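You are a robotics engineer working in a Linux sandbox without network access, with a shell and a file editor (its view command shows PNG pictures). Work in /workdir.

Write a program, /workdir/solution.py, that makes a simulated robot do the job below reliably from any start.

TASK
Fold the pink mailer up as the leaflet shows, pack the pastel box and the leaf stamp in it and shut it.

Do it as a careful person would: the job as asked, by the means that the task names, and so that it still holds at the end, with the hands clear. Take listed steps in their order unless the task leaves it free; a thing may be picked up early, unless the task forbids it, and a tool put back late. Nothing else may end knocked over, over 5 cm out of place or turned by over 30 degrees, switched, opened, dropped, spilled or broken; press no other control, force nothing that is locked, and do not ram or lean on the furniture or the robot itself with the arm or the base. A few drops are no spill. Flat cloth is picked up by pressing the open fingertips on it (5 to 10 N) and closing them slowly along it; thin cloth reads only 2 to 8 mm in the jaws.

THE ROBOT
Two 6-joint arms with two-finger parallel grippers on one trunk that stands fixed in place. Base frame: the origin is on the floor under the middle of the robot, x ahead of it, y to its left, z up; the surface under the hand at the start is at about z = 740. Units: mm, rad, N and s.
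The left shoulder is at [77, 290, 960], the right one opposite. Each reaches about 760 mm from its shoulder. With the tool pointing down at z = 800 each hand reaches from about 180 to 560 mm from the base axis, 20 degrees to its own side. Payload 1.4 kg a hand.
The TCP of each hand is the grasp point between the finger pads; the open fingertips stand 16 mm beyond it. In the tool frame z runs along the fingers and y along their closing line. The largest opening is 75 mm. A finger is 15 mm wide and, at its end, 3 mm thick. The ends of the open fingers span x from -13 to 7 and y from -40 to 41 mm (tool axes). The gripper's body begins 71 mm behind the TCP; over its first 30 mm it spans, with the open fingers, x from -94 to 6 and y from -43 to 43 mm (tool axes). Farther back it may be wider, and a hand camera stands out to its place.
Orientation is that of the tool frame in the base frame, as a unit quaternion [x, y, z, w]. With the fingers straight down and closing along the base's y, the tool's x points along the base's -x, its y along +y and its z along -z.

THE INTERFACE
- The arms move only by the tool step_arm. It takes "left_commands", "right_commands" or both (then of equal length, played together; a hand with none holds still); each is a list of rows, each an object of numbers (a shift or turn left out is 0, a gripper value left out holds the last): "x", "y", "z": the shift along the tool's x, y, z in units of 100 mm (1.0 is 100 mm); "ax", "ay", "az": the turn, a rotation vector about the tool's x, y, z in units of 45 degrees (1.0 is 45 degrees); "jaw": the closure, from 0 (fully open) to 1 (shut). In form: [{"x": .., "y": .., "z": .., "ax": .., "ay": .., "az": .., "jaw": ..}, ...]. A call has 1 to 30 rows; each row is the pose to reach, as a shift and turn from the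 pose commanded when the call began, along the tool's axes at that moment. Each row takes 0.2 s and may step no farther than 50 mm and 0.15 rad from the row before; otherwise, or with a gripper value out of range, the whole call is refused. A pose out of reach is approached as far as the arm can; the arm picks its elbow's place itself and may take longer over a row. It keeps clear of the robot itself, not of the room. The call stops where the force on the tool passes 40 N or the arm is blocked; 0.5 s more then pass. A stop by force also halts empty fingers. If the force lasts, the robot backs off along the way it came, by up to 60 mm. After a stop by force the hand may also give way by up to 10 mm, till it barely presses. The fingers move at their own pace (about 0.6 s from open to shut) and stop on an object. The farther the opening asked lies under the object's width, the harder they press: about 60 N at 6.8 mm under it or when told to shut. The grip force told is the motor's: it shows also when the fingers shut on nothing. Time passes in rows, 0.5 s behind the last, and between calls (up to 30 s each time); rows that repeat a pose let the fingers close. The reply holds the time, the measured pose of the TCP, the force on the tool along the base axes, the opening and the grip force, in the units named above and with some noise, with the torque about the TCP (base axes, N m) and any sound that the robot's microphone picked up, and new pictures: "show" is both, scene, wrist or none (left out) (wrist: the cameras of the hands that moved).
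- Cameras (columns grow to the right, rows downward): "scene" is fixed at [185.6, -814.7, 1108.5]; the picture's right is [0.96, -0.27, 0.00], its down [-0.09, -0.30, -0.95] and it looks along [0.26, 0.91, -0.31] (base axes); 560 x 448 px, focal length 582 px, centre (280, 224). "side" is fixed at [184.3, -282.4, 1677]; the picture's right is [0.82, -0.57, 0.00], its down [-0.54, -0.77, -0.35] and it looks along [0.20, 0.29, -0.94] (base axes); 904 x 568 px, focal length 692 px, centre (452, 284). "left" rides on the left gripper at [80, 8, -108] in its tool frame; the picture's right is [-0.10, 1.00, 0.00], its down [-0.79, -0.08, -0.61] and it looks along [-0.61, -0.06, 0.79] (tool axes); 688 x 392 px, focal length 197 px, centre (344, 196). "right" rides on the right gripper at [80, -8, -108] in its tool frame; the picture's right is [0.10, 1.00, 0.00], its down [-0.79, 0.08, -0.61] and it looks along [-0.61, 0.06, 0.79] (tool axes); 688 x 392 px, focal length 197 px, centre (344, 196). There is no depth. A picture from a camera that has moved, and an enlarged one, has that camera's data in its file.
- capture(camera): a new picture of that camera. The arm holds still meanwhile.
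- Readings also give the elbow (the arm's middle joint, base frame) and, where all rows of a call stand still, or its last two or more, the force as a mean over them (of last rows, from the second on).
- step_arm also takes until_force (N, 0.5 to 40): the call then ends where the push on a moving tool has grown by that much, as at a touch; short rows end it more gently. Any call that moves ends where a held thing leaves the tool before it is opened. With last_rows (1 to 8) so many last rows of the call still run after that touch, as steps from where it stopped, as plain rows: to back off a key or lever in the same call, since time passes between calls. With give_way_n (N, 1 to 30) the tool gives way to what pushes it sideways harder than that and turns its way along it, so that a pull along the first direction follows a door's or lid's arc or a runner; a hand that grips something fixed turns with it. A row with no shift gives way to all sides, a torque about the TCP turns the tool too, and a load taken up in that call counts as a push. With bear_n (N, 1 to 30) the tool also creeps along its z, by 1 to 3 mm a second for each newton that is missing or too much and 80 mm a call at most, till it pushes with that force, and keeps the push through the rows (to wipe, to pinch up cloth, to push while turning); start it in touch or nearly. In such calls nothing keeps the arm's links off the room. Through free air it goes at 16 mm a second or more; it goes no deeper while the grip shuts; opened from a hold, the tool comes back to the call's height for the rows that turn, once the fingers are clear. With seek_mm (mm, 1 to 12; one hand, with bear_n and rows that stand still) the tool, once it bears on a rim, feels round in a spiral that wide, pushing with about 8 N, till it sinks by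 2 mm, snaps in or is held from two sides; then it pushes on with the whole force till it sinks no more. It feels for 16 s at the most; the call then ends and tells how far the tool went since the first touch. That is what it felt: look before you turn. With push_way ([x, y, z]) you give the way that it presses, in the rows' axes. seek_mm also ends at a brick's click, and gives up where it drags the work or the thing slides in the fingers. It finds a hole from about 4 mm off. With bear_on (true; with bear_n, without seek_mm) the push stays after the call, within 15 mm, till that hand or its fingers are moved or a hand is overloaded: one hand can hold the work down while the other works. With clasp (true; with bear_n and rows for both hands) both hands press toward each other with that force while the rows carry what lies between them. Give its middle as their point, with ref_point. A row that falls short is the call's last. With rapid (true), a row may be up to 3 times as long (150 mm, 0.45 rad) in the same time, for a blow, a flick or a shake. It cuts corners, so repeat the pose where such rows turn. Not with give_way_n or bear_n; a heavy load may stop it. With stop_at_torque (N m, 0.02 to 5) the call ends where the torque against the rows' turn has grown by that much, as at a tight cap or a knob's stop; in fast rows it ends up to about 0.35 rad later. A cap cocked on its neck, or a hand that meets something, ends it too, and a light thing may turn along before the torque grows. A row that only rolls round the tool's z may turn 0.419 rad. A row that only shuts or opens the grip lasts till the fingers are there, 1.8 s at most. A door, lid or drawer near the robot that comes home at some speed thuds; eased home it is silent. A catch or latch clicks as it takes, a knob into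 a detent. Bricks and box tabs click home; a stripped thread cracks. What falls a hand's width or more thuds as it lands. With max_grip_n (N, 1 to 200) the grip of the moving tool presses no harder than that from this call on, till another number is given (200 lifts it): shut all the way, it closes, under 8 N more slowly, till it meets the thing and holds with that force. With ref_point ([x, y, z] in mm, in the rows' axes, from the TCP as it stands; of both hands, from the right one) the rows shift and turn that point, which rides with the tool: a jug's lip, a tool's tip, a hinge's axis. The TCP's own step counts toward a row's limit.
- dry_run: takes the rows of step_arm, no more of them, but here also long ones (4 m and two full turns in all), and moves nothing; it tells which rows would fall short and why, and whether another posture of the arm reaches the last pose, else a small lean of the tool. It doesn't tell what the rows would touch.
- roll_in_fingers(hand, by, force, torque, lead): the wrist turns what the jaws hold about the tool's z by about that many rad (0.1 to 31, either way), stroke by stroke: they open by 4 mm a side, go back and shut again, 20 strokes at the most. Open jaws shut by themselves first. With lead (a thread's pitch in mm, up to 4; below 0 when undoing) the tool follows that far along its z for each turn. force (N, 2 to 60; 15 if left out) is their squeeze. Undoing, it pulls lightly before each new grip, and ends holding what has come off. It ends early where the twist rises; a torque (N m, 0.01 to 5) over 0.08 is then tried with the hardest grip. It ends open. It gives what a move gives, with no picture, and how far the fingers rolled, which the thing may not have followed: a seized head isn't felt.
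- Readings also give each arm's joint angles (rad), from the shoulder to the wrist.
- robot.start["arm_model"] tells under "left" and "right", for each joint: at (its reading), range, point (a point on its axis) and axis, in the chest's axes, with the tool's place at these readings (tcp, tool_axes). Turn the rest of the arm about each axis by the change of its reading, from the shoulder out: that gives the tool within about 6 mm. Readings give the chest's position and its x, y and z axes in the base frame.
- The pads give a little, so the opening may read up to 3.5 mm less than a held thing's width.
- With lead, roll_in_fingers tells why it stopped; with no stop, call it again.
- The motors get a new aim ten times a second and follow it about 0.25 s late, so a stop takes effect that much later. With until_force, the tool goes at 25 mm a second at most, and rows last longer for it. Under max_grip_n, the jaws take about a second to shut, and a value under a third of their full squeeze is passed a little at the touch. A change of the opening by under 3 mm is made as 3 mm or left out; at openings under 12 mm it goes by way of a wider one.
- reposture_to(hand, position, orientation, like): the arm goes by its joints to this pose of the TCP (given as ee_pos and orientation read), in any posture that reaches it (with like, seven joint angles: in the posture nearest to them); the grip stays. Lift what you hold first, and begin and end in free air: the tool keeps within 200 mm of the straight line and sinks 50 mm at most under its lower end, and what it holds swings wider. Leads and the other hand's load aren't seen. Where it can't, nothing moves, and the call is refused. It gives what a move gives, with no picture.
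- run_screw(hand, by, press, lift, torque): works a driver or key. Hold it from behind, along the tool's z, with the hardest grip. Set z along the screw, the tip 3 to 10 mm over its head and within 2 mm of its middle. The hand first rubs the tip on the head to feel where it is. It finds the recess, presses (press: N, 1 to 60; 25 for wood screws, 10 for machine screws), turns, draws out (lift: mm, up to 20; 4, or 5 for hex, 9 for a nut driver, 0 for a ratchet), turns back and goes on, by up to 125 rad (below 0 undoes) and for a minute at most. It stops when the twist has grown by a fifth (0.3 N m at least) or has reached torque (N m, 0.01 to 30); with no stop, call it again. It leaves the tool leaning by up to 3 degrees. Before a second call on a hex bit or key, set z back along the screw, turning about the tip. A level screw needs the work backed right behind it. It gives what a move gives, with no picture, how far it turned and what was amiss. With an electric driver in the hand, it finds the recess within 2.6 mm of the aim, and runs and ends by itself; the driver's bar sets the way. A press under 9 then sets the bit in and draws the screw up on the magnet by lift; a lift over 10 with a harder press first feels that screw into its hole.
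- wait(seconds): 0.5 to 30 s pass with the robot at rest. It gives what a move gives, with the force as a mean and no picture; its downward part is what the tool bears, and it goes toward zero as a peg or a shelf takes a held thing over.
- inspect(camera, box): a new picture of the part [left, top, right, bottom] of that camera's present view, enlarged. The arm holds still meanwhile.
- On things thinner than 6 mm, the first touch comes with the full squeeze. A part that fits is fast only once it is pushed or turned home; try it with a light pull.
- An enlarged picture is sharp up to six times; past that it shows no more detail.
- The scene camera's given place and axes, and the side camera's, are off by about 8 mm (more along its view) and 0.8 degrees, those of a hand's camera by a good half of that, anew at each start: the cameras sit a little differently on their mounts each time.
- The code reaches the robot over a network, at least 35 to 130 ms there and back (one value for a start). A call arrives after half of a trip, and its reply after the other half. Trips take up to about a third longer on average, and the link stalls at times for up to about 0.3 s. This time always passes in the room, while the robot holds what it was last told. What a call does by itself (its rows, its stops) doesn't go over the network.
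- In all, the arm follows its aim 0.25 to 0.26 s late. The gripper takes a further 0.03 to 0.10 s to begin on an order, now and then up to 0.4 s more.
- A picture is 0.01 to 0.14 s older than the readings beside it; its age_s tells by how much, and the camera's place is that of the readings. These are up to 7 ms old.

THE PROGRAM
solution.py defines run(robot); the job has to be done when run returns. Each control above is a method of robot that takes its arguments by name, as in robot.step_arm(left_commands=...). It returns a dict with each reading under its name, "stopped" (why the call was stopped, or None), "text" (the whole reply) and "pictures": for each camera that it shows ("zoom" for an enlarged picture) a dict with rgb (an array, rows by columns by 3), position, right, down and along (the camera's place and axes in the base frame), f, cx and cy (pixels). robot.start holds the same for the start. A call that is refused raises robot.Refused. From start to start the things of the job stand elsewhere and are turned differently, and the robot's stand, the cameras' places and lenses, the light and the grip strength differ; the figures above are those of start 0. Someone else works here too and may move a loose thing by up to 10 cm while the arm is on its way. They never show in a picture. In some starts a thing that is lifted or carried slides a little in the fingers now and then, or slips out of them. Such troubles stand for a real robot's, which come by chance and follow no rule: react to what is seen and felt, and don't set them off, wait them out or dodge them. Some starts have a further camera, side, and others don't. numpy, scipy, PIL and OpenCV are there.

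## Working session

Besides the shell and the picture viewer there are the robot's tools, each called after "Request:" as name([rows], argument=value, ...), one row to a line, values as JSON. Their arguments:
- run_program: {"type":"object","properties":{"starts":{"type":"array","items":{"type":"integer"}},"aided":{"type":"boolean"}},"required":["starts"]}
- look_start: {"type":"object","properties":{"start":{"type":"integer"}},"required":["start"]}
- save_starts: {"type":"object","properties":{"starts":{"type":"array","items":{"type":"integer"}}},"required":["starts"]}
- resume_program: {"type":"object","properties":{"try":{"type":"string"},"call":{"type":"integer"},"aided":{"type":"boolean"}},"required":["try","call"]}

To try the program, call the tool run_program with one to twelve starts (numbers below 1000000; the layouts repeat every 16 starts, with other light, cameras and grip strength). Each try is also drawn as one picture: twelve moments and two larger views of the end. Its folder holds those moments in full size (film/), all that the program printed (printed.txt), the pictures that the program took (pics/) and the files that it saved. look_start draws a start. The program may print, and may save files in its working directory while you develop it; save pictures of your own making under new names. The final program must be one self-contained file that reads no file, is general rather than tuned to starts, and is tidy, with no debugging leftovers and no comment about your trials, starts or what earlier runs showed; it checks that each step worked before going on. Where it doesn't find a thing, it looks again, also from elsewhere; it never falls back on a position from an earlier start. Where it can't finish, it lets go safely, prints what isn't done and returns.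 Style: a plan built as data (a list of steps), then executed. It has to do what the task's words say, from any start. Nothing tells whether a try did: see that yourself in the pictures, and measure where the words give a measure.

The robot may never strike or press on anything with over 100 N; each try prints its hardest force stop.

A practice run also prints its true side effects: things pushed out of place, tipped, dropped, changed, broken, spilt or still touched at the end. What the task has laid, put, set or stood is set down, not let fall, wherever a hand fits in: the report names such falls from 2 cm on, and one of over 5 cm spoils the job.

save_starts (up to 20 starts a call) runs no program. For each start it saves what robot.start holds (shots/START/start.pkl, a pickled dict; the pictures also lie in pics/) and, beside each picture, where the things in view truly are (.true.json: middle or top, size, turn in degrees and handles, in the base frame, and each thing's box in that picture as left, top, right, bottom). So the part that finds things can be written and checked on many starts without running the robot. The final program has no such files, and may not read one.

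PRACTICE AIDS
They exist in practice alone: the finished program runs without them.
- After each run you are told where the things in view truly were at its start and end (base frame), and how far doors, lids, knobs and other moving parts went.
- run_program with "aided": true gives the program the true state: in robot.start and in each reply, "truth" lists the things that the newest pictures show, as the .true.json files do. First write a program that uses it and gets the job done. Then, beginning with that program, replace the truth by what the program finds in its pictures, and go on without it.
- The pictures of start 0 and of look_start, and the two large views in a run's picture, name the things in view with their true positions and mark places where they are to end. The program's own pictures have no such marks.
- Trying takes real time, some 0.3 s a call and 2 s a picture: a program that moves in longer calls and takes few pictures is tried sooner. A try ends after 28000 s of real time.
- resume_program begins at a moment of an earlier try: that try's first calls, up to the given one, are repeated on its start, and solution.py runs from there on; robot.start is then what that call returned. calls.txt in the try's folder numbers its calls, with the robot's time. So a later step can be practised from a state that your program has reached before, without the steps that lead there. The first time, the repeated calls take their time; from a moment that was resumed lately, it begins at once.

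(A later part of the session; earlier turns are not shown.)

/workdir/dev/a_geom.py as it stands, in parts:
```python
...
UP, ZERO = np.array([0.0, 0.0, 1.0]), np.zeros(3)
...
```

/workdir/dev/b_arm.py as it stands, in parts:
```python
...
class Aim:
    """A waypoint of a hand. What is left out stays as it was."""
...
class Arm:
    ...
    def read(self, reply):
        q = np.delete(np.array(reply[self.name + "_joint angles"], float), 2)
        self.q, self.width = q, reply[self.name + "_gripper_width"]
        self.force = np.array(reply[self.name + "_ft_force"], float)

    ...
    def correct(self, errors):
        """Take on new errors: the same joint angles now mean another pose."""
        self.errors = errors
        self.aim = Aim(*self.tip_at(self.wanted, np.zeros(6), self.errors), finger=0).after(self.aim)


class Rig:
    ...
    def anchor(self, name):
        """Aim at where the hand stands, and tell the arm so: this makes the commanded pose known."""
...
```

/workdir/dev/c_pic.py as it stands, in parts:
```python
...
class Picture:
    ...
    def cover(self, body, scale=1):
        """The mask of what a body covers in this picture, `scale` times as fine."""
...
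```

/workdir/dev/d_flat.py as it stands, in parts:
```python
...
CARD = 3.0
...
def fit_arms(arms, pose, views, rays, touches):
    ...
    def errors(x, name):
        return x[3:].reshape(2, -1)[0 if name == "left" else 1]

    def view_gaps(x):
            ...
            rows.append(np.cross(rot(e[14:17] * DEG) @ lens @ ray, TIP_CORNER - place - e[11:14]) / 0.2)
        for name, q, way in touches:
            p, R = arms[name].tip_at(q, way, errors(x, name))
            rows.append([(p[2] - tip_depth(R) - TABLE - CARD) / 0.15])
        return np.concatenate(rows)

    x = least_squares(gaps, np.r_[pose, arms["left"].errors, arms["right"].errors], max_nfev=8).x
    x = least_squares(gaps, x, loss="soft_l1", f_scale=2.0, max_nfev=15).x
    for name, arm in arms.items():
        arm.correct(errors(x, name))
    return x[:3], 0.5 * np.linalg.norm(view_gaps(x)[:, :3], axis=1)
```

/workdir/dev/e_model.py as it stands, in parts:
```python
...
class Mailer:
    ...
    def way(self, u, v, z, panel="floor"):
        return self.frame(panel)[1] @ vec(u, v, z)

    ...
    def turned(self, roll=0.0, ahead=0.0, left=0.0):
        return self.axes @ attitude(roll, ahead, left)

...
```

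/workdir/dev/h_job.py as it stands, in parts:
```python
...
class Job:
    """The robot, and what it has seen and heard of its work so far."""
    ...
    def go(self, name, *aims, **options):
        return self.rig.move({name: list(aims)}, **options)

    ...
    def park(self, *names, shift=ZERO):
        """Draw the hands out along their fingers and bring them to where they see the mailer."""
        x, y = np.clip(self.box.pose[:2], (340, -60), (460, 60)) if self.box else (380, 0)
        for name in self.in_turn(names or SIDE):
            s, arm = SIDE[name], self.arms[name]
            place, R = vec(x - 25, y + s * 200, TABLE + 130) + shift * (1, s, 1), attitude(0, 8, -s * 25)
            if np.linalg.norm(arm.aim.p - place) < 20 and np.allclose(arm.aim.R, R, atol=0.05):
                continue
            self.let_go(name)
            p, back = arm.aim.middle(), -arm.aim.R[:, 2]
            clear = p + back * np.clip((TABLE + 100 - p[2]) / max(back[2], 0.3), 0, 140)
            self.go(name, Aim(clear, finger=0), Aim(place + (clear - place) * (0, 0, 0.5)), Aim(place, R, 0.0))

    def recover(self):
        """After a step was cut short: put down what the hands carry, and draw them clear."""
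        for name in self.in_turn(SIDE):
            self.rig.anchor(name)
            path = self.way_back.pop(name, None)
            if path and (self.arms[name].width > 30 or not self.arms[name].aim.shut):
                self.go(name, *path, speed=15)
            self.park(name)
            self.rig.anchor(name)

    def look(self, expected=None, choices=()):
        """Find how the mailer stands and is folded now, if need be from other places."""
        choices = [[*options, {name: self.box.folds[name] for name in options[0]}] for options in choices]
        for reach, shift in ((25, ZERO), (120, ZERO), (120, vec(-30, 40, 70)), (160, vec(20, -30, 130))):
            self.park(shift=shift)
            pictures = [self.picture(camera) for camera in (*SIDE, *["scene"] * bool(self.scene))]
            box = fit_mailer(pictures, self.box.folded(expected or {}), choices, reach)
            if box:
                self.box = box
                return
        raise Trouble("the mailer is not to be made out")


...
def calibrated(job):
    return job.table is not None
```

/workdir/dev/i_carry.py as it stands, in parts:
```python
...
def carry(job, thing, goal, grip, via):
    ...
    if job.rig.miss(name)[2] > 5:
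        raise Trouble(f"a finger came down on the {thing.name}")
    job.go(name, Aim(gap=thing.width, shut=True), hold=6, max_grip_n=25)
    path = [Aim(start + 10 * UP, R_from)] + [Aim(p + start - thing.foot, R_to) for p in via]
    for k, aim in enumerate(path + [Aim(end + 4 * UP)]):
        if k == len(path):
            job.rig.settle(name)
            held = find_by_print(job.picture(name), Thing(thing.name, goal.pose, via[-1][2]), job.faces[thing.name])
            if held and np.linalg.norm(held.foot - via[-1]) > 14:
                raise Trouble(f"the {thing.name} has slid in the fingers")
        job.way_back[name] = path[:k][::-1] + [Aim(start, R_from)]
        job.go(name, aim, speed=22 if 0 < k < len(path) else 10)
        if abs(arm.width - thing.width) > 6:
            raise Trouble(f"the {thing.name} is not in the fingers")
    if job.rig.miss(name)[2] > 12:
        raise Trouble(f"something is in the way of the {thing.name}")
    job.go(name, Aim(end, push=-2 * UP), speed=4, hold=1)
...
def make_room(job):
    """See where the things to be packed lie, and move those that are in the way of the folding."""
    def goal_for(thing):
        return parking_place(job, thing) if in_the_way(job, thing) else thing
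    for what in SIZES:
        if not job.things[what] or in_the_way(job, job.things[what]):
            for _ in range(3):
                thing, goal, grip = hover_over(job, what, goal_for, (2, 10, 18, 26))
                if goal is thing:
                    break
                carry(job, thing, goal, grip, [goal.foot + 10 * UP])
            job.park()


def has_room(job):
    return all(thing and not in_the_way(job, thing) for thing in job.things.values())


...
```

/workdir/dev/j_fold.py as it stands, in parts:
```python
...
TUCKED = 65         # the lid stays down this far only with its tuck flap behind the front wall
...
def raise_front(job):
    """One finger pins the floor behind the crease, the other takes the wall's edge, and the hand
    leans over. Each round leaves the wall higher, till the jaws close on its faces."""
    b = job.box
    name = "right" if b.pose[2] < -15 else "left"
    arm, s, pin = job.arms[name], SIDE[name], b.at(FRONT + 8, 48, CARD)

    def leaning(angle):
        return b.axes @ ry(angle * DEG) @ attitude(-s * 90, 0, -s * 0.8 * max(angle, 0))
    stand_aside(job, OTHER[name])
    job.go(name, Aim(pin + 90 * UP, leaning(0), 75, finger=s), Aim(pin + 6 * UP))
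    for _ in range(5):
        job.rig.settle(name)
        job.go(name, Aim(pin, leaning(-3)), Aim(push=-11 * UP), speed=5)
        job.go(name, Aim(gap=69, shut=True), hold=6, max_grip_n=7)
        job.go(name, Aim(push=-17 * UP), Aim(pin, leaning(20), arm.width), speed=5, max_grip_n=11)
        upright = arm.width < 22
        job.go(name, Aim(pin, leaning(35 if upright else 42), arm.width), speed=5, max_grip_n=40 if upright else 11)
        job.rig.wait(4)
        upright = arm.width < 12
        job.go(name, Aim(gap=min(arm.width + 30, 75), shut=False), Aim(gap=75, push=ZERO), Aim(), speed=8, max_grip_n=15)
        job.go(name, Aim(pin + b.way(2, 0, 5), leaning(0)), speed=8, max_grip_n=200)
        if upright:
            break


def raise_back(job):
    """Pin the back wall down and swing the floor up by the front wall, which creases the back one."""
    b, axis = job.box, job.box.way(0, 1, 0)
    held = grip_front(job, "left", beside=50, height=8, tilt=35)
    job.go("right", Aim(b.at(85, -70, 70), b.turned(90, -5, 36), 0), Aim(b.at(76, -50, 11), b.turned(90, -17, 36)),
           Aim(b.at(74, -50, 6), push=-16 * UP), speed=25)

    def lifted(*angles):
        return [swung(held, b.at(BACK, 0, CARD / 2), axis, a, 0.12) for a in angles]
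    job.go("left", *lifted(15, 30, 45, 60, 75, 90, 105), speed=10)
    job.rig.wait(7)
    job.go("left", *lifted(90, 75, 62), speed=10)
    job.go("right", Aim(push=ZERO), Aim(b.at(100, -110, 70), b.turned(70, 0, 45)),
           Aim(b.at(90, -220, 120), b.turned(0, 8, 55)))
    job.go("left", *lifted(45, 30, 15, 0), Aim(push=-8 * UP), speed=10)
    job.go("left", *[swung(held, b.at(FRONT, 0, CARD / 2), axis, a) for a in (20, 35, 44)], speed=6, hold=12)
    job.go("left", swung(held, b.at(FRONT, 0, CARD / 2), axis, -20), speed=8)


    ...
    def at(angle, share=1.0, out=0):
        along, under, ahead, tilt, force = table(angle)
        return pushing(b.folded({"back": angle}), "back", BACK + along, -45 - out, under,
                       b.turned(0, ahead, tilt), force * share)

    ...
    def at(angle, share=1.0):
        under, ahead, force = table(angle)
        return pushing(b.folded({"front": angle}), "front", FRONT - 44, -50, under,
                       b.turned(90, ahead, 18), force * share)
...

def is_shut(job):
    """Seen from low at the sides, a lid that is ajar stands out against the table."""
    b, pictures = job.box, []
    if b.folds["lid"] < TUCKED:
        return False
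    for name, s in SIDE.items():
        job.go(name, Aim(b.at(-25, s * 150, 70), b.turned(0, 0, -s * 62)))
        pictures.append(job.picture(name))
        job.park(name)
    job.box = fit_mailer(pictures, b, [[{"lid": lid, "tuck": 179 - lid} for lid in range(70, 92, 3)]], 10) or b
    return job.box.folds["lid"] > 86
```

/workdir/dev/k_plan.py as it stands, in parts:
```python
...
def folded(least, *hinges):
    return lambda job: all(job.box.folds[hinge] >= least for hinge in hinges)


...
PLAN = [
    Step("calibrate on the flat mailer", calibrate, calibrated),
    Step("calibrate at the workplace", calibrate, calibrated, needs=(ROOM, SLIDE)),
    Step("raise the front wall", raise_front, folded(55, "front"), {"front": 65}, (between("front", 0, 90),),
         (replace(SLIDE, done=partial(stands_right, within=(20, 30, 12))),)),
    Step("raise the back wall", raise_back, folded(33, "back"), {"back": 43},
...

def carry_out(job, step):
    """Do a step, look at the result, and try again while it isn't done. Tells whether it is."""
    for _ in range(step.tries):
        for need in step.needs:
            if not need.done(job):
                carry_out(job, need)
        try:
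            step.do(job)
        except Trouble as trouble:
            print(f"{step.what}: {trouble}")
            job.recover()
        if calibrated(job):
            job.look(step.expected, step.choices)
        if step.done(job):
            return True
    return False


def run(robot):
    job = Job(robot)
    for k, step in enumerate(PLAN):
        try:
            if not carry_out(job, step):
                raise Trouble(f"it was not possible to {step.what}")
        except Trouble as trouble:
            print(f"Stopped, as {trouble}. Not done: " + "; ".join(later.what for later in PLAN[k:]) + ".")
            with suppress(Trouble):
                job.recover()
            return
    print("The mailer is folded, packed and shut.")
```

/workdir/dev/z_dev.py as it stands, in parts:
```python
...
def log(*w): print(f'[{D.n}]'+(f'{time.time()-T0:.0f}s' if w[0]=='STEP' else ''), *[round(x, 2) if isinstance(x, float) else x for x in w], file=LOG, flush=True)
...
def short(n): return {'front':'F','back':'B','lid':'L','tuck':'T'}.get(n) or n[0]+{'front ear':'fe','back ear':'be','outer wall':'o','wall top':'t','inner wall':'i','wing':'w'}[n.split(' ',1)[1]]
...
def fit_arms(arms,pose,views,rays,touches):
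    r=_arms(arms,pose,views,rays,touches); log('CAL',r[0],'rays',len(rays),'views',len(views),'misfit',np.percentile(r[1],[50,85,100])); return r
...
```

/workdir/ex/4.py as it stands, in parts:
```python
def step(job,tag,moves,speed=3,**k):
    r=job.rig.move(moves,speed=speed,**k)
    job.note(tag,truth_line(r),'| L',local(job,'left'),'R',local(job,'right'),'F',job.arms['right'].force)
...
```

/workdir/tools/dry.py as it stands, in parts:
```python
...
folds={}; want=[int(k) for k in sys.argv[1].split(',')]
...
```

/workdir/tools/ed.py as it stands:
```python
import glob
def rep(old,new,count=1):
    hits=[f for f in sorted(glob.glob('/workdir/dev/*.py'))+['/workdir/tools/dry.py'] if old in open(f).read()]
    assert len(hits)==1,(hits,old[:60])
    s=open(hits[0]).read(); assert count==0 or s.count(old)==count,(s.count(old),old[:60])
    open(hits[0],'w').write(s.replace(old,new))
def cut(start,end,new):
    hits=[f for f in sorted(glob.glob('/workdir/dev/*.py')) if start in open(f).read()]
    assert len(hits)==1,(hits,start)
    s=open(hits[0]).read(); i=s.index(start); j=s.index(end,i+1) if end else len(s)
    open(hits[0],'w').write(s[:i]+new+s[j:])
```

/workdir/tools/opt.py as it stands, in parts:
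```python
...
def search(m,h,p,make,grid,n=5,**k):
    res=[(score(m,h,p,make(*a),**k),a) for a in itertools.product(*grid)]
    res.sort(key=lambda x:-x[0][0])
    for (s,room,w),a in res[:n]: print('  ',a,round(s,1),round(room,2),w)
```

```bash
cd /workdir; cat > /tmp/e1.py <<'EOF'
exec(open('/workdir/tools/ed.py').read())
rep('''    for name, arm in arms.items():
        arm.correct(errors(x, name))
    return x[:3], 0.5 * np.linalg.norm(view_gaps(x)[:, :3], axis=1)
''','''    misfit = 0.5 * np.linalg.norm(view_gaps(x)[:, :3], axis=1)
    if misfit.max() > 6 and len(views) > 15:
        return fit_arms(arms, pose, [view for view, gap in zip(views, misfit) if gap < misfit.max()], rays, touches)
    for name, arm in arms.items():
        arm.correct(errors(x, name))
    return x[:3], misfit
''')
rep('''Aim(pin, leaning(-3)), Aim(push=-11 * UP), speed=5)''','''Aim(pin, leaning(-4.5)), Aim(push=-13 * UP), speed=5)''')
cut('''        upright = arm.width < 12
        job.go(name, Aim(gap=min(arm''','def raise_back','''        if arm.width < 12:
            job.go(name, Aim(push=-4 * UP), Aim(pin + 4 * UP, leaning(0), CARD, ZERO), speed=8)
            break
        job.go(name, Aim(gap=min(arm.width + 30, 75), shut=False), Aim(gap=75, push=ZERO), Aim(), speed=8, max_grip_n=15)
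        job.go(name, Aim(pin + b.way(2, 0, 5), leaning(0)), speed=8, max_grip_n=200)


''')
rep('''np.linalg.norm(held.foot - via[-1]) > 14''','''np.linalg.norm(held.foot - via[-1]) > 22''')
cut('def is_shut(job):',None,'''def is_shut(job):
    """Seen from low at the side, a lid that is ajar stands out against the table."""
    b = job.box
    if b.folds["lid"] < TUCKED:
        return False
    job.go("left", Aim(b.at(-25, 150, 70), b.turned(0, 0, -62)))
    picture = job.picture("left")
    job.park()
    shut, ajar = (picture.cover(b.folded({"lid": lid, "tuck": 179 - lid})) > 0 for lid in (88, 80))
    return picture.pink[ajar & ~shut].mean() < 0.3


''')
rep('''Aim(place, R, 0.0))
''','''Aim(place, R, 0.0),
                    max_grip_n=200)
''')
cut('''            self.rig.anchor(name)
            path = self.way_back.pop''','    def look(self','''            for _ in range(3):
                self.rig.anchor(name)
                path = self.way_back.pop(name, None)
                with suppress(Trouble):
                    if path and (self.arms[name].width > 30 or not self.arms[name].aim.shut):
                        self.go(name, *path, speed=15)
                    self.park(name)
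                    break
            self.rig.anchor(name)

''')
cut('def carry_out(job, step):','def run(robot):','''def attempt(job, step, action):
    """The result of an action, or None if it was cut short."""
    try:
        return action(job)
    except Trouble as trouble:
        print(f"{step.what}: {trouble}")
        job.recover()


def carry_out(job, step):
    """Do a step, look at the result, and try again while it isn't done. Tells whether it is."""
    for _ in range(step.tries):
        for need in step.needs:
            if calibrated(job) and not need.done(job):
                carry_out(job, need)
        attempt(job, step, step.do)
        if calibrated(job):
            attempt(job, step, Job.park)
            job.look(step.expected, step.choices)
        if attempt(job, step, step.done):
            return True
    return False


''')
rep('''within=(20, 30, 12))),)),''','''within=(20, 30, 12))),), tries=6),''')
rep('''        except Trouble as trouble:
            print(f"Stopped, as {trouble}. Not done: " + "; ".join(later.what for later in PLAN[k:]) + ".")
            with suppress(Trouble):
                job.recover()
''','''        except Exception as trouble:
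            print(f"Stopped: {trouble}. Not done: " + "; ".join(later.what for later in PLAN[k:]) + ".")
            job.recover()
''')
EOF
python3 /tmp/e1.py; grep -n "def raise_front" -A27 dev/j_fold.py; python3 tools/dry.py 2 '(316,340,365)' '(-60,-30)' | cut -c1-200;  python3 tools/dry.py 2 '(346,365,400)' '(0,0)' | cut -c1-200
```

```text
96:def raise_front(job):
97-    """One finger pins the floor behind the crease, the other takes the wall's edge, and the hand
98-    leans over. Each round leaves the wall higher, till the jaws close on its faces."""
99-    b = job.box
100-    name = "right" if b.pose[2] < -15 else "left"
101-    arm, s, pin = job.arms[name], SIDE[name], b.at(FRONT + 8, 48, CARD)
102-
103-    def leaning(angle):
104-        return b.axes @ ry(angle * DEG) @ attitude(-s * 90, 0, -s * 0.8 * max(angle, 0))
105-    stand_aside(job, OTHER[name])
106-    job.go(name, Aim(pin + 90 * UP, leaning(0), 75, finger=s), Aim(pin + 6 * UP))
107-    for _ in range(5):
108-        job.rig.settle(name)
109-        job.go(name, Aim(pin, leaning(-4.5)), Aim(push=-13 * UP), speed=5)
110-        job.go(name, Aim(gap=69, shut=True), hold=6, max_grip_n=7)
111-        job.go(name, Aim(push=-17 * UP), Aim(pin, leaning(20), arm.width), speed=5, max_grip_n=11)
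112-        upright = arm.width < 22
113-        job.go(name, Aim(pin, leaning(35 if upright else 42), arm.width), speed=5, max_grip_n=40 if upright else 11)
114-        job.rig.wait(4)
115-        if arm.width < 12:
116-            job.go(name, Aim(push=-4 * UP), Aim(pin + 4 * UP, leaning(0), CARD, ZERO), speed=8)
117-            break
118-        job.go(name, Aim(gap=min(arm.width + 30, 75), shut=False), Aim(gap=75, push=ZERO), Aim(), speed=8, max_grip_n=15)
119-        job.go(name, Aim(pin + b.way(2, 0, 5), leaning(0)), speed=8, max_grip_n=200)
120-
121-
122-def raise_back(job):
123-    """Pin the back wall down and swing the floor up by the front wall, which creases the back one."""
```

```bash
cd /workdir; python3 - <<'EOF'
import glob,re,numpy as np
n=0
for d in sorted(glob.glob('runs/07[2-8]*')):
    try: L=open(d+'/log.txt').read().split('\n')
    except: continue
    box=None; cur=[]; off=np.zeros(3)
    for l in L:
        m=re.search(r'LOOK (-?\d+),(-?\d+),(-?\d+) err \[\s*(\S+)\s+(\S+)\s+(\S+?)\s*\]',l)
        if m: box=np.array(m.groups()[:3],float); off=np.array(m.groups()[3:],float)
        m=re.search(r'carry (15|18) .*?([PL])(\d+),(-?\d+),(\d+),(-?\d+),(\d+).*\| [LR] (-?\d+),(-?\d+),(-?\d+)',l)
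        if m and box is not None:
            t=np.array(m.groups()[2:7],float); h=np.array(m.groups()[7:],float); a=np.radians(box[2]-off[2])
            H=box[:2]-off[:2]+np.array([[np.cos(a),-np.sin(a)],[np.sin(a),np.cos(a)]])@h[:2]
            cur.append(np.r_[t[:2]-H,t[2]-740-h[2],t[4]])
        elif 'carry' not in l and 'FIND' not in l and cur:
            c=np.array(cur); n+=1
            if np.ptp(c[:,2])>4 or c[:,3].max()>2 or np.ptp(c[:,:2],axis=0).max()>7: print(d[5:],l[:8],c.round().astype(int).tolist())
            cur=[]
print(n)
EOF
```

```text
074_start11 [461]    [[-3, 3, -1, 2], [-3, 0, -4, 1], [-2, -1, -3, 0], [-1, 0, -5, 1], [0, 0, -5, 1], [-1, 1, -6, 0]]
074_start11 [508]    [[4, 3, 1, 1], [1, -1, 4, 1], [2, 0, 6, 1], [-1, 0, 4, 0], [-2, 0, 4, 0], [-2, 1, 2, 0]]
074_start13 [442]    [[-1, 2, -2, 1], [-1, 1, -6, 0], [1, 0, -3, 0], [0, -1, -5, 1], [-1, 1, -6, 1], [-2, 1, -7, 0]]
074_start5 [484]    [[5, 3, 3, 0], [2, 1, 4, 0], [1, 1, 3, 0], [0, 0, 3, 0], [0, 0, 4, 0], [-2, 0, 2, 0]]
078_start18 [436]    [[6, -4, 0, 1], [3, 2, -3, 2], [4, 1, -1, 2], [-1, 0, -7, 1], [-1, 1, -7, 1], [-1, 1, -7, 1]]
078_start20 [466]    [[-10, 1, 3, 0], [1, 0, 7, 1], [1, 0, 8, 1], [1, -1, 7, 1], [1, 0, 7, 1], [0, 0, 6, 1]]
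078_start24 [80] TRO [[4, -1, 5, 0], [-3, -6, 5, 1]]
84
```

```bash
cd /workdir && wc -l dev/*.py && cat build.py
```

```text
    68 dev/a_geom.py
   323 dev/b_arm.py
   175 dev/c_pic.py
   134 dev/d_flat.py
   185 dev/e_model.py
   110 dev/f_things.py
   184 dev/h_job.py
   213 dev/i_carry.py
   420 dev/j_fold.py
   111 dev/k_plan.py
   130 dev/z_dev.py
  2053 total
#!/usr/bin/env python3
"""build.py final | build.py STOP [state.pkl|-] [extra.py]"""
import sys,glob,base64,zlib
src=''.join(open(f).read() for f in sorted(glob.glob('/workdir/dev/[a-y]_*.py')))
if sys.argv[1]!='final':
    blob=repr(base64.b64encode(zlib.compress(open(sys.argv[2],'rb').read())).decode()) if len(sys.argv)>2 and sys.argv[2]!='-' else 'None'
    src+=open('/workdir/dev/z_dev.py').read()+f'\nSTOP={sys.argv[1]}\nRESUME={blob}\n'+(open(sys.argv[3]).read() if len(sys.argv)>3 else '')
open('/workdir/solution.py','w').write(src)
compile(src,'s','exec')
```

```bash
cd /workdir && cat dev/k_plan.py dev/z_dev.py
```

```text
# ----------------------------------------------------------------------------------------------
# The plan
# ----------------------------------------------------------------------------------------------
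@dataclass
class Step:
    what: str
    do: object              # does it, given the job
    done: object            # tells whether it is done, given the job
    expected: dict = None   # the folds that it should leave
    choices: tuple = ()     # the folds that it may leave instead
    needs: tuple = ()       # steps that are done before each try, unless they hold already
    tries: int = 3


def folded(least, *hinges):
    return lambda job: all(job.box.folds[hinge] >= least for hinge in hinges)


ROOM = Step("make room", make_room, has_room)
SLIDE = Step("square the flat mailer up", slide_blank, partial(stands_right, within=(7, 20, 6)), needs=(ROOM,), tries=4)
DRAG = Step("draw the mailer to its workplace", drag_mailer,
            lambda job: stands_right(job) or job.box.folds["lid"] >= TUCKED, choices=(between("front", 40, 90),))


def ears_step(name):
    ears = [f"{name} {wall} ear" for wall in ("front", "back")]
    return Step(f"fold the {name} ears in", partial(fold_ears, name=name), folded(75, *ears), dict.fromkeys(ears, 87),
                (*[between(ear, -20, 100, 8) for ear in ears], between("front", 70, 90), between("back", 70, 90)),
                (DRAG,))


def side_step(name):
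    hinges = [f"{name} {part}" for part in ("outer wall", "wall top", "inner wall")]
    states = [dict(zip(hinges, angles)) for angles in (
        (0, 0, 0), (7, 0, 0), (14, 1, 1), (25, 5, 5), (45, 5, 5), (45, 20, 10), (45, 40, 10), (45, 40, 35),
        (45, 50, 60), (55, 55, 57), (90, 77, 94), (90, 78, 102), (90, 91, 89))]
    return Step(f"roll the {name} side wall over its ears", partial(fold_side, name=name),
                lambda job: name in job.latched and job.box.folds[hinges[0]] > 78, states[-1],
                (states, between("front", 70, 90), between("back", 70, 90)), (DRAG, ROOM), tries=5)


def wing_step(name):
    return Step(f"fold the {name} wing", partial(fold_wing, name=name), folded(85, name + " wing"),
                {name + " wing": 95}, (between(name + " wing", -15, 105, 15), between("lid", -20, 20)), (DRAG,))


PLAN = [
    Step("calibrate on the flat mailer", calibrate, calibrated),
    Step("calibrate at the workplace", calibrate, calibrated, needs=(ROOM, SLIDE)),
    Step("raise the front wall", raise_front, folded(55, "front"), {"front": 65}, (between("front", 0, 90),),
         (replace(SLIDE, done=partial(stands_right, within=(20, 30, 12))),), tries=6),
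    Step("raise the back wall", raise_back, folded(33, "back"), {"back": 43},
         (between("back", 0, 60), between("front", 10, 90)), (ROOM, DRAG)),
    Step("set the back wall upright", set_back, folded(78, "back"), {"back": 88},
         (between("back", 30, 100), between("lid", -10, 30), *[between(f"{name} back ear", -30, 0) for name in SIDE]),
         (DRAG,)),
    Step("set the front wall upright", set_front, folded(78, "front"), {"front": 86},
         (between("front", 30, 100), between("back", 70, 100), *[between(f"{name} front ear", -20, 0) for name in SIDE]),
         (DRAG,)),
    ears_step("right"),
    ears_step("left"),
    Step("square the front and back walls", square_walls, folded(84.5, "front", "back"), {"front": 88, "back": 88},
         (between("front", 70, 90), between("back", 70, 90)), (DRAG,), tries=2),
    side_step("left"),
    side_step("right"),
    wing_step("left"),
    wing_step("right"),
    Step("fold the tuck flap", fold_tuck, folded(60, "tuck"), {"tuck": 74, "lid": -24},
         (between("lid", -40, 10), between("tuck", 0, 90, 15)), (DRAG,)),
    *[Step(f"pack the {what}", partial(pack, what=what), partial(packed, what=what), needs=(DRAG,), tries=4)
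      for what in SIZES],
    Step("shut the lid", shut_lid, is_shut, {"lid": 91, "tuck": 88},
         (between("lid", -30, 90), between("tuck", 60, 105, 15)), (DRAG,)),
]


def attempt(job, step, action):
    """The result of an action, or None if it was cut short."""
    try:
        return action(job)
    except Trouble as trouble:
        print(f"{step.what}: {trouble}")
        job.recover()


def carry_out(job, step):
    """Do a step, look at the result, and try again while it isn't done. Tells whether it is."""
    for _ in range(step.tries):
        for need in step.needs:
            if calibrated(job) and not need.done(job):
                carry_out(job, need)
        attempt(job, step, step.do)
        if calibrated(job):
            attempt(job, step, Job.park)
            job.look(step.expected, step.choices)
        if attempt(job, step, step.done):
            return True
    return False


def run(robot):
    job = Job(robot)
    for k, step in enumerate(PLAN):
        try:
            if not carry_out(job, step):
                raise Trouble(f"it was not possible to {step.what}")
        except Exception as trouble:
            print(f"Stopped: {trouble}. Not done: " + "; ".join(later.what for later in PLAN[k:]) + ".")
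            job.recover()
            return
    print("The mailer is folded, packed and shut.")


# ======== development harness ========
import pickle, time, os, sys, traceback, base64, zlib, io
from PIL import Image
np.set_printoptions(precision=1, suppress=True, linewidth=220)
LOG = open("log.txt", "w")
class D: n=0; truth={}; seen={}; job=None; k=0; off=None; last=None; things={}; pics=[]
T0=time.time()
def log(*w): print(f'[{D.n}]'+(f'{time.time()-T0:.0f}s' if w[0]=='STEP' else ''), *[round(x, 2) if isinstance(x, float) else x for x in w], file=LOG, flush=True)
def ints(x): return ','.join(f'{v:.0f}' for v in x).replace('-0','0')
def short(n): return {'front':'F','back':'B','lid':'L','tuck':'T'}.get(n) or n[0]+{'front ear':'fe','back ear':'be','outer wall':'o','wall top':'t','inner wall':'i','wing':'w'}[n.split(' ',1)[1]]
def absorb(r):
    for t in r.get('truth') or []:
        n=t['name']
        if 'now' in t and n.startswith('pink mailer '): D.truth[n[12:].replace('lid wing','wing').replace(' flap','').replace('front wall','front').replace('back wall','back')]=t['now']
        elif n=='pink mailer': D.truth['M']=vec(*t['centre'][:2],(t['yaw']+180)%180-90,t['tilt'])
        elif n in SIZES: D.truth[n]=vec(*t['centre'],t['yaw']%180,t.get('tilt',0))
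def changes():
    out=[]
    for k,v in D.truth.items():
        if isinstance(v,np.ndarray):
            if np.abs(v-D.seen.get(k,0)).max()>1.5: out.insert(0,k[0].upper()+ints(v)); D.seen[k]=v
        elif abs(v-D.seen.get(k,0))>1.5: out.append(f'{short(k)}={v:.0f}'); D.seen[k]=v
    return ' '.join(out)
def felt(self):
    give = np.array([strain(self.side, self.q, self.aim.point(), e) for e in np.eye(3)]).T
    return self.aim.push + np.linalg.lstsq(give / FRICTION[:, None], (self.lag() + self.trim) / FRICTION, rcond=None)[0]
Arm.felt=felt
_call=Rig.call
def call(self, control, **a):
    D.n+=1
    try: r=_call(self,control,**a)
    except Trouble as e: log('REFUSED',e); raise
    absorb(r)
    odd=[l for l in r.get('text','').split('\n') if not l.startswith(('t:','left_','right_','chest','truth')) and 'joints allow' not in l]
    odd=[l for l in odd if not l.startswith('stops so far')]
    if odd and control in ('step_arm','reposture_to','wait'): log('TEXT',' / '.join(odd)[:400])
    return r
Rig.call=call
_move=Rig.move
def move(self,paths,*a,**k):
    f=sys._getframe(1)
    if f.f_code.co_name=='go': f=f.f_back
    try: return _move(self,paths,*a,**k)
    finally:
        b=D.job.box or Mailer((0,0,0)); w=[]
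        for n in (SIDE if f.f_code.co_name in BOTH else paths):
            a=self.arms[n]; p,R=a.tip(); w+=['|',n[0].upper(),ints(b.local(p+R[:,1]*a.aim.finger*a.width/2)),'m',ints(self.miss(n)@b.axes),'f',ints(a.felt()@b.axes)]+([f'w{a.width:.1f}'] if a.width>0.5 else [])+([f'F{np.linalg.norm(a.force):.0f}'] if np.linalg.norm(a.force)>17 else [])
        c=changes()
        if c or f.f_code.co_name not in ('park','survey','stand_aside'): log(' ',f.f_code.co_name,f.f_lineno-f.f_code.co_firstlineno,c,*w)
        for cam in SNAP.get(f.f_code.co_name,()): snap(D.job,f.f_code.co_name+str(f.f_lineno-f.f_code.co_firstlineno)+cam[0],cam)
SNAP={}; BOTH=set(); FIRST=0
Rig.move=move
def plain(p):
    b=io.BytesIO(); Image.fromarray(p.rgb).save(b,'PNG')
    return dict(png=b.getvalue(),position=p.p,right=p.R[:,0],down=p.R[:,1],along=p.R[:,2],f=p.f,cx=p.c[0]+.5,cy=p.c[1]+.5,camera=p.camera,cast=D.job.casts[p.camera])
_fit=fit_mailer
def fit_mailer(pictures,box,choices,reach):
    t=time.time(); r=_fit(pictures,box,choices,reach); T=D.truth
    pickle.dump(dict(pics=[plain(p) for p in pictures],box=(box.pose,box.folds),choices=choices,reach=reach,truth=dict(T),got=r and (r.pose,r.folds)),open(f'look_{D.n:03d}.pkl','wb'))
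    if r is None: log('LOOK failed',reach); return r
    if 'M' in T: log('LOOK',ints(r.pose),'err',np.round(r.pose-T['M'][:3],1),*[f'{short(k)}={T[k]:.0f}{v-T[k]:+.0f}' for k,v in r.folds.items() if k in T and (abs(v-T[k])>3 or any(k in c[0] for c in choices))],f'{time.time()-t:.0f}s')
    else: log('LOOK',ints(r.pose),*[f'{short(k)}={v:.0f}' for k,v in r.folds.items() if any(k in c[0] for c in choices)])
    return r
_glance=Job.glance
def glance(self,name,states):
    pic=self.picture; got=[]
    self.picture=lambda c:got.append(pic(c)) or got[-1]
    try: r=_glance(self,name,states)
    finally: del self.picture
    pickle.dump(dict(pics=[plain(p) for p in got],box=(self.box.pose,self.box.folds),choices=[states],reach=0,truth=dict(D.truth)),open(f'glance_{D.n:03d}.pkl','wb'))
    log('GLANCE',*[f'{short(k)}={v:.0f} true {D.truth.get(k,0):.0f}' for k,v in r.items()]); return r
Job.glance=glance
_find=find_thing
_print=find_by_print
def find_by_print(picture,near,face):
    r=_print(picture,near,face); T=D.truth.get(near.name)
    pickle.dump(dict(pics=[plain(picture)],name=near.name,z=near.z,near=near.pose,face=face,truth=T,got=r and r.pose),open(f'print_{D.n:03d}{near.name[0]}.pkl','wb'))
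    log('FIND in',near.name,r and ints(r.pose),*(['err',np.round(r.pose[:2]-T[:2],1),round((r.pose[2]-T[3]+90)%180-90,1)] if r and T is not None else []))
    return r
def find_thing(name,pictures,near=None,reach=0.0):
    z=TABLE; r=_find(name,pictures,near,reach); T=D.truth.get(name)
    pickle.dump(dict(pics=[plain(p) for p in pictures],name=name,z=z,near=near,reach=reach,truth=T,got=r and r.pose),open(f'find_{D.n:03d}{name[0]}.pkl','wb'))
    log('FIND',name,r and ints(r.pose),*(['err',np.round(r.pose[:2]-T[:2],1),round((r.pose[2]-T[3]+90)%180-90,1)] if r and T is not None else []))
    return r
_arms=fit_arms
def fit_arms(arms,pose,views,rays,touches):
    r=_arms(arms,pose,views,rays,touches); log('CAL',r[0],'rays',len(rays),'views',len(views),'misfit',np.percentile(r[1],[50,85,100])); return r
def save(job,tag):
    d=dict(job.__dict__); d['rig']={k:v for k,v in job.rig.__dict__.items() if k not in ('robot','reply','arms')}
    d['arms']={n:dict(a.__dict__,aim=astuple(a.aim)) for n,a in job.arms.items()}
    d['box']=job.box and (job.box.pose,job.box.folds); d['things']={n:t and (t.pose,t.z) for n,t in job.things.items()}
    pickle.dump((d,D.n,D.k,D.truth),open(f'st_{D.n:03d}_{tag}.pkl','wb'))
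def load(robot,blob):
    d,D.n,D.k,D.truth=pickle.loads(zlib.decompress(base64.b64decode(blob)))
    job=Job.__new__(Job); job.__dict__.update(d); job.rig=Rig.__new__(Rig); job.rig.__dict__.update(d['rig']); job.rig.robot=robot
    job.arms=job.rig.arms={n:Arm(n) for n in SIDE}
    for n,a in d['arms'].items(): job.arms[n].__dict__.update(a,aim=Aim(*a['aim']))
    job.box=d['box'] and Mailer(*d['box']); job.things={n:t and Thing(n,*t) for n,t in d['things'].items()}
    return job
_out=carry_out
def carry_out(job,step): return _out(job,wrapped(step))
def wrapped(step):
    def do(job):
        save(job,f'k{D.k}'); log('STEP',D.k,step.what)
        try: step.do(job)
        except Trouble as e: log('TROUBLE',e); raise
    return Step(**(step.__dict__|{'do':do}))
def snap(job,tag,camera='scene',half=170,at=(0,0,50)):
    if camera=='scene' and job.scene:
        P=job.picture('scene'); c=job.box.at(*at); x,y=P.project(c); q=half*P.f/np.linalg.norm(c-P.p); H,W=P.light.shape
        im=job.rig.call('inspect',camera='scene',box=[int(max(0,x-q)),int(max(0,y-q*H/W)),int(min(W,x+q)),int(min(H,y+q*H/W))])['pictures']['zoom']['rgb']
    elif camera in SIDE: im=job.rig.call('inspect',camera=camera,box=[204,70,484,280])['pictures']['zoom']['rgb']
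    else: im=job.picture(camera).rgb
    Image.fromarray(im).save(f's{D.n:03d}_{tag}.jpg',quality=92)
def run(robot):
    job=D.job=load(robot,RESUME) if RESUME else Job(robot)
    absorb(robot.start); changes(); t0=time.time(); D.k=FIRST or D.k
    if not hasattr(job,'faces'): job.faces={}
    if not hasattr(job,'latched'): job.latched={n[:-4] for n in job.reached if n.endswith(' tab')}
    try:
        for D.k in range(D.k,min(STOP+1,len(PLAN))):
            if not carry_out(job,PLAN[D.k]): raise Trouble('not done')
        D.k+=1; save(job,f'k{D.k}'); log('END ok',f'{time.time()-t0:.0f}s')
    except Trouble as e:
        log('END FAILED',D.k,e)
        with suppress(Trouble): job.recover(); job.park()
    except Exception: log('END CRASH',traceback.format_exc()[-900:])
    log('FINAL',*[f'{short(k)}={v:.0f}' if not isinstance(v,np.ndarray) else k[0].upper()+ints(v) for k,v in D.truth.items()])
```

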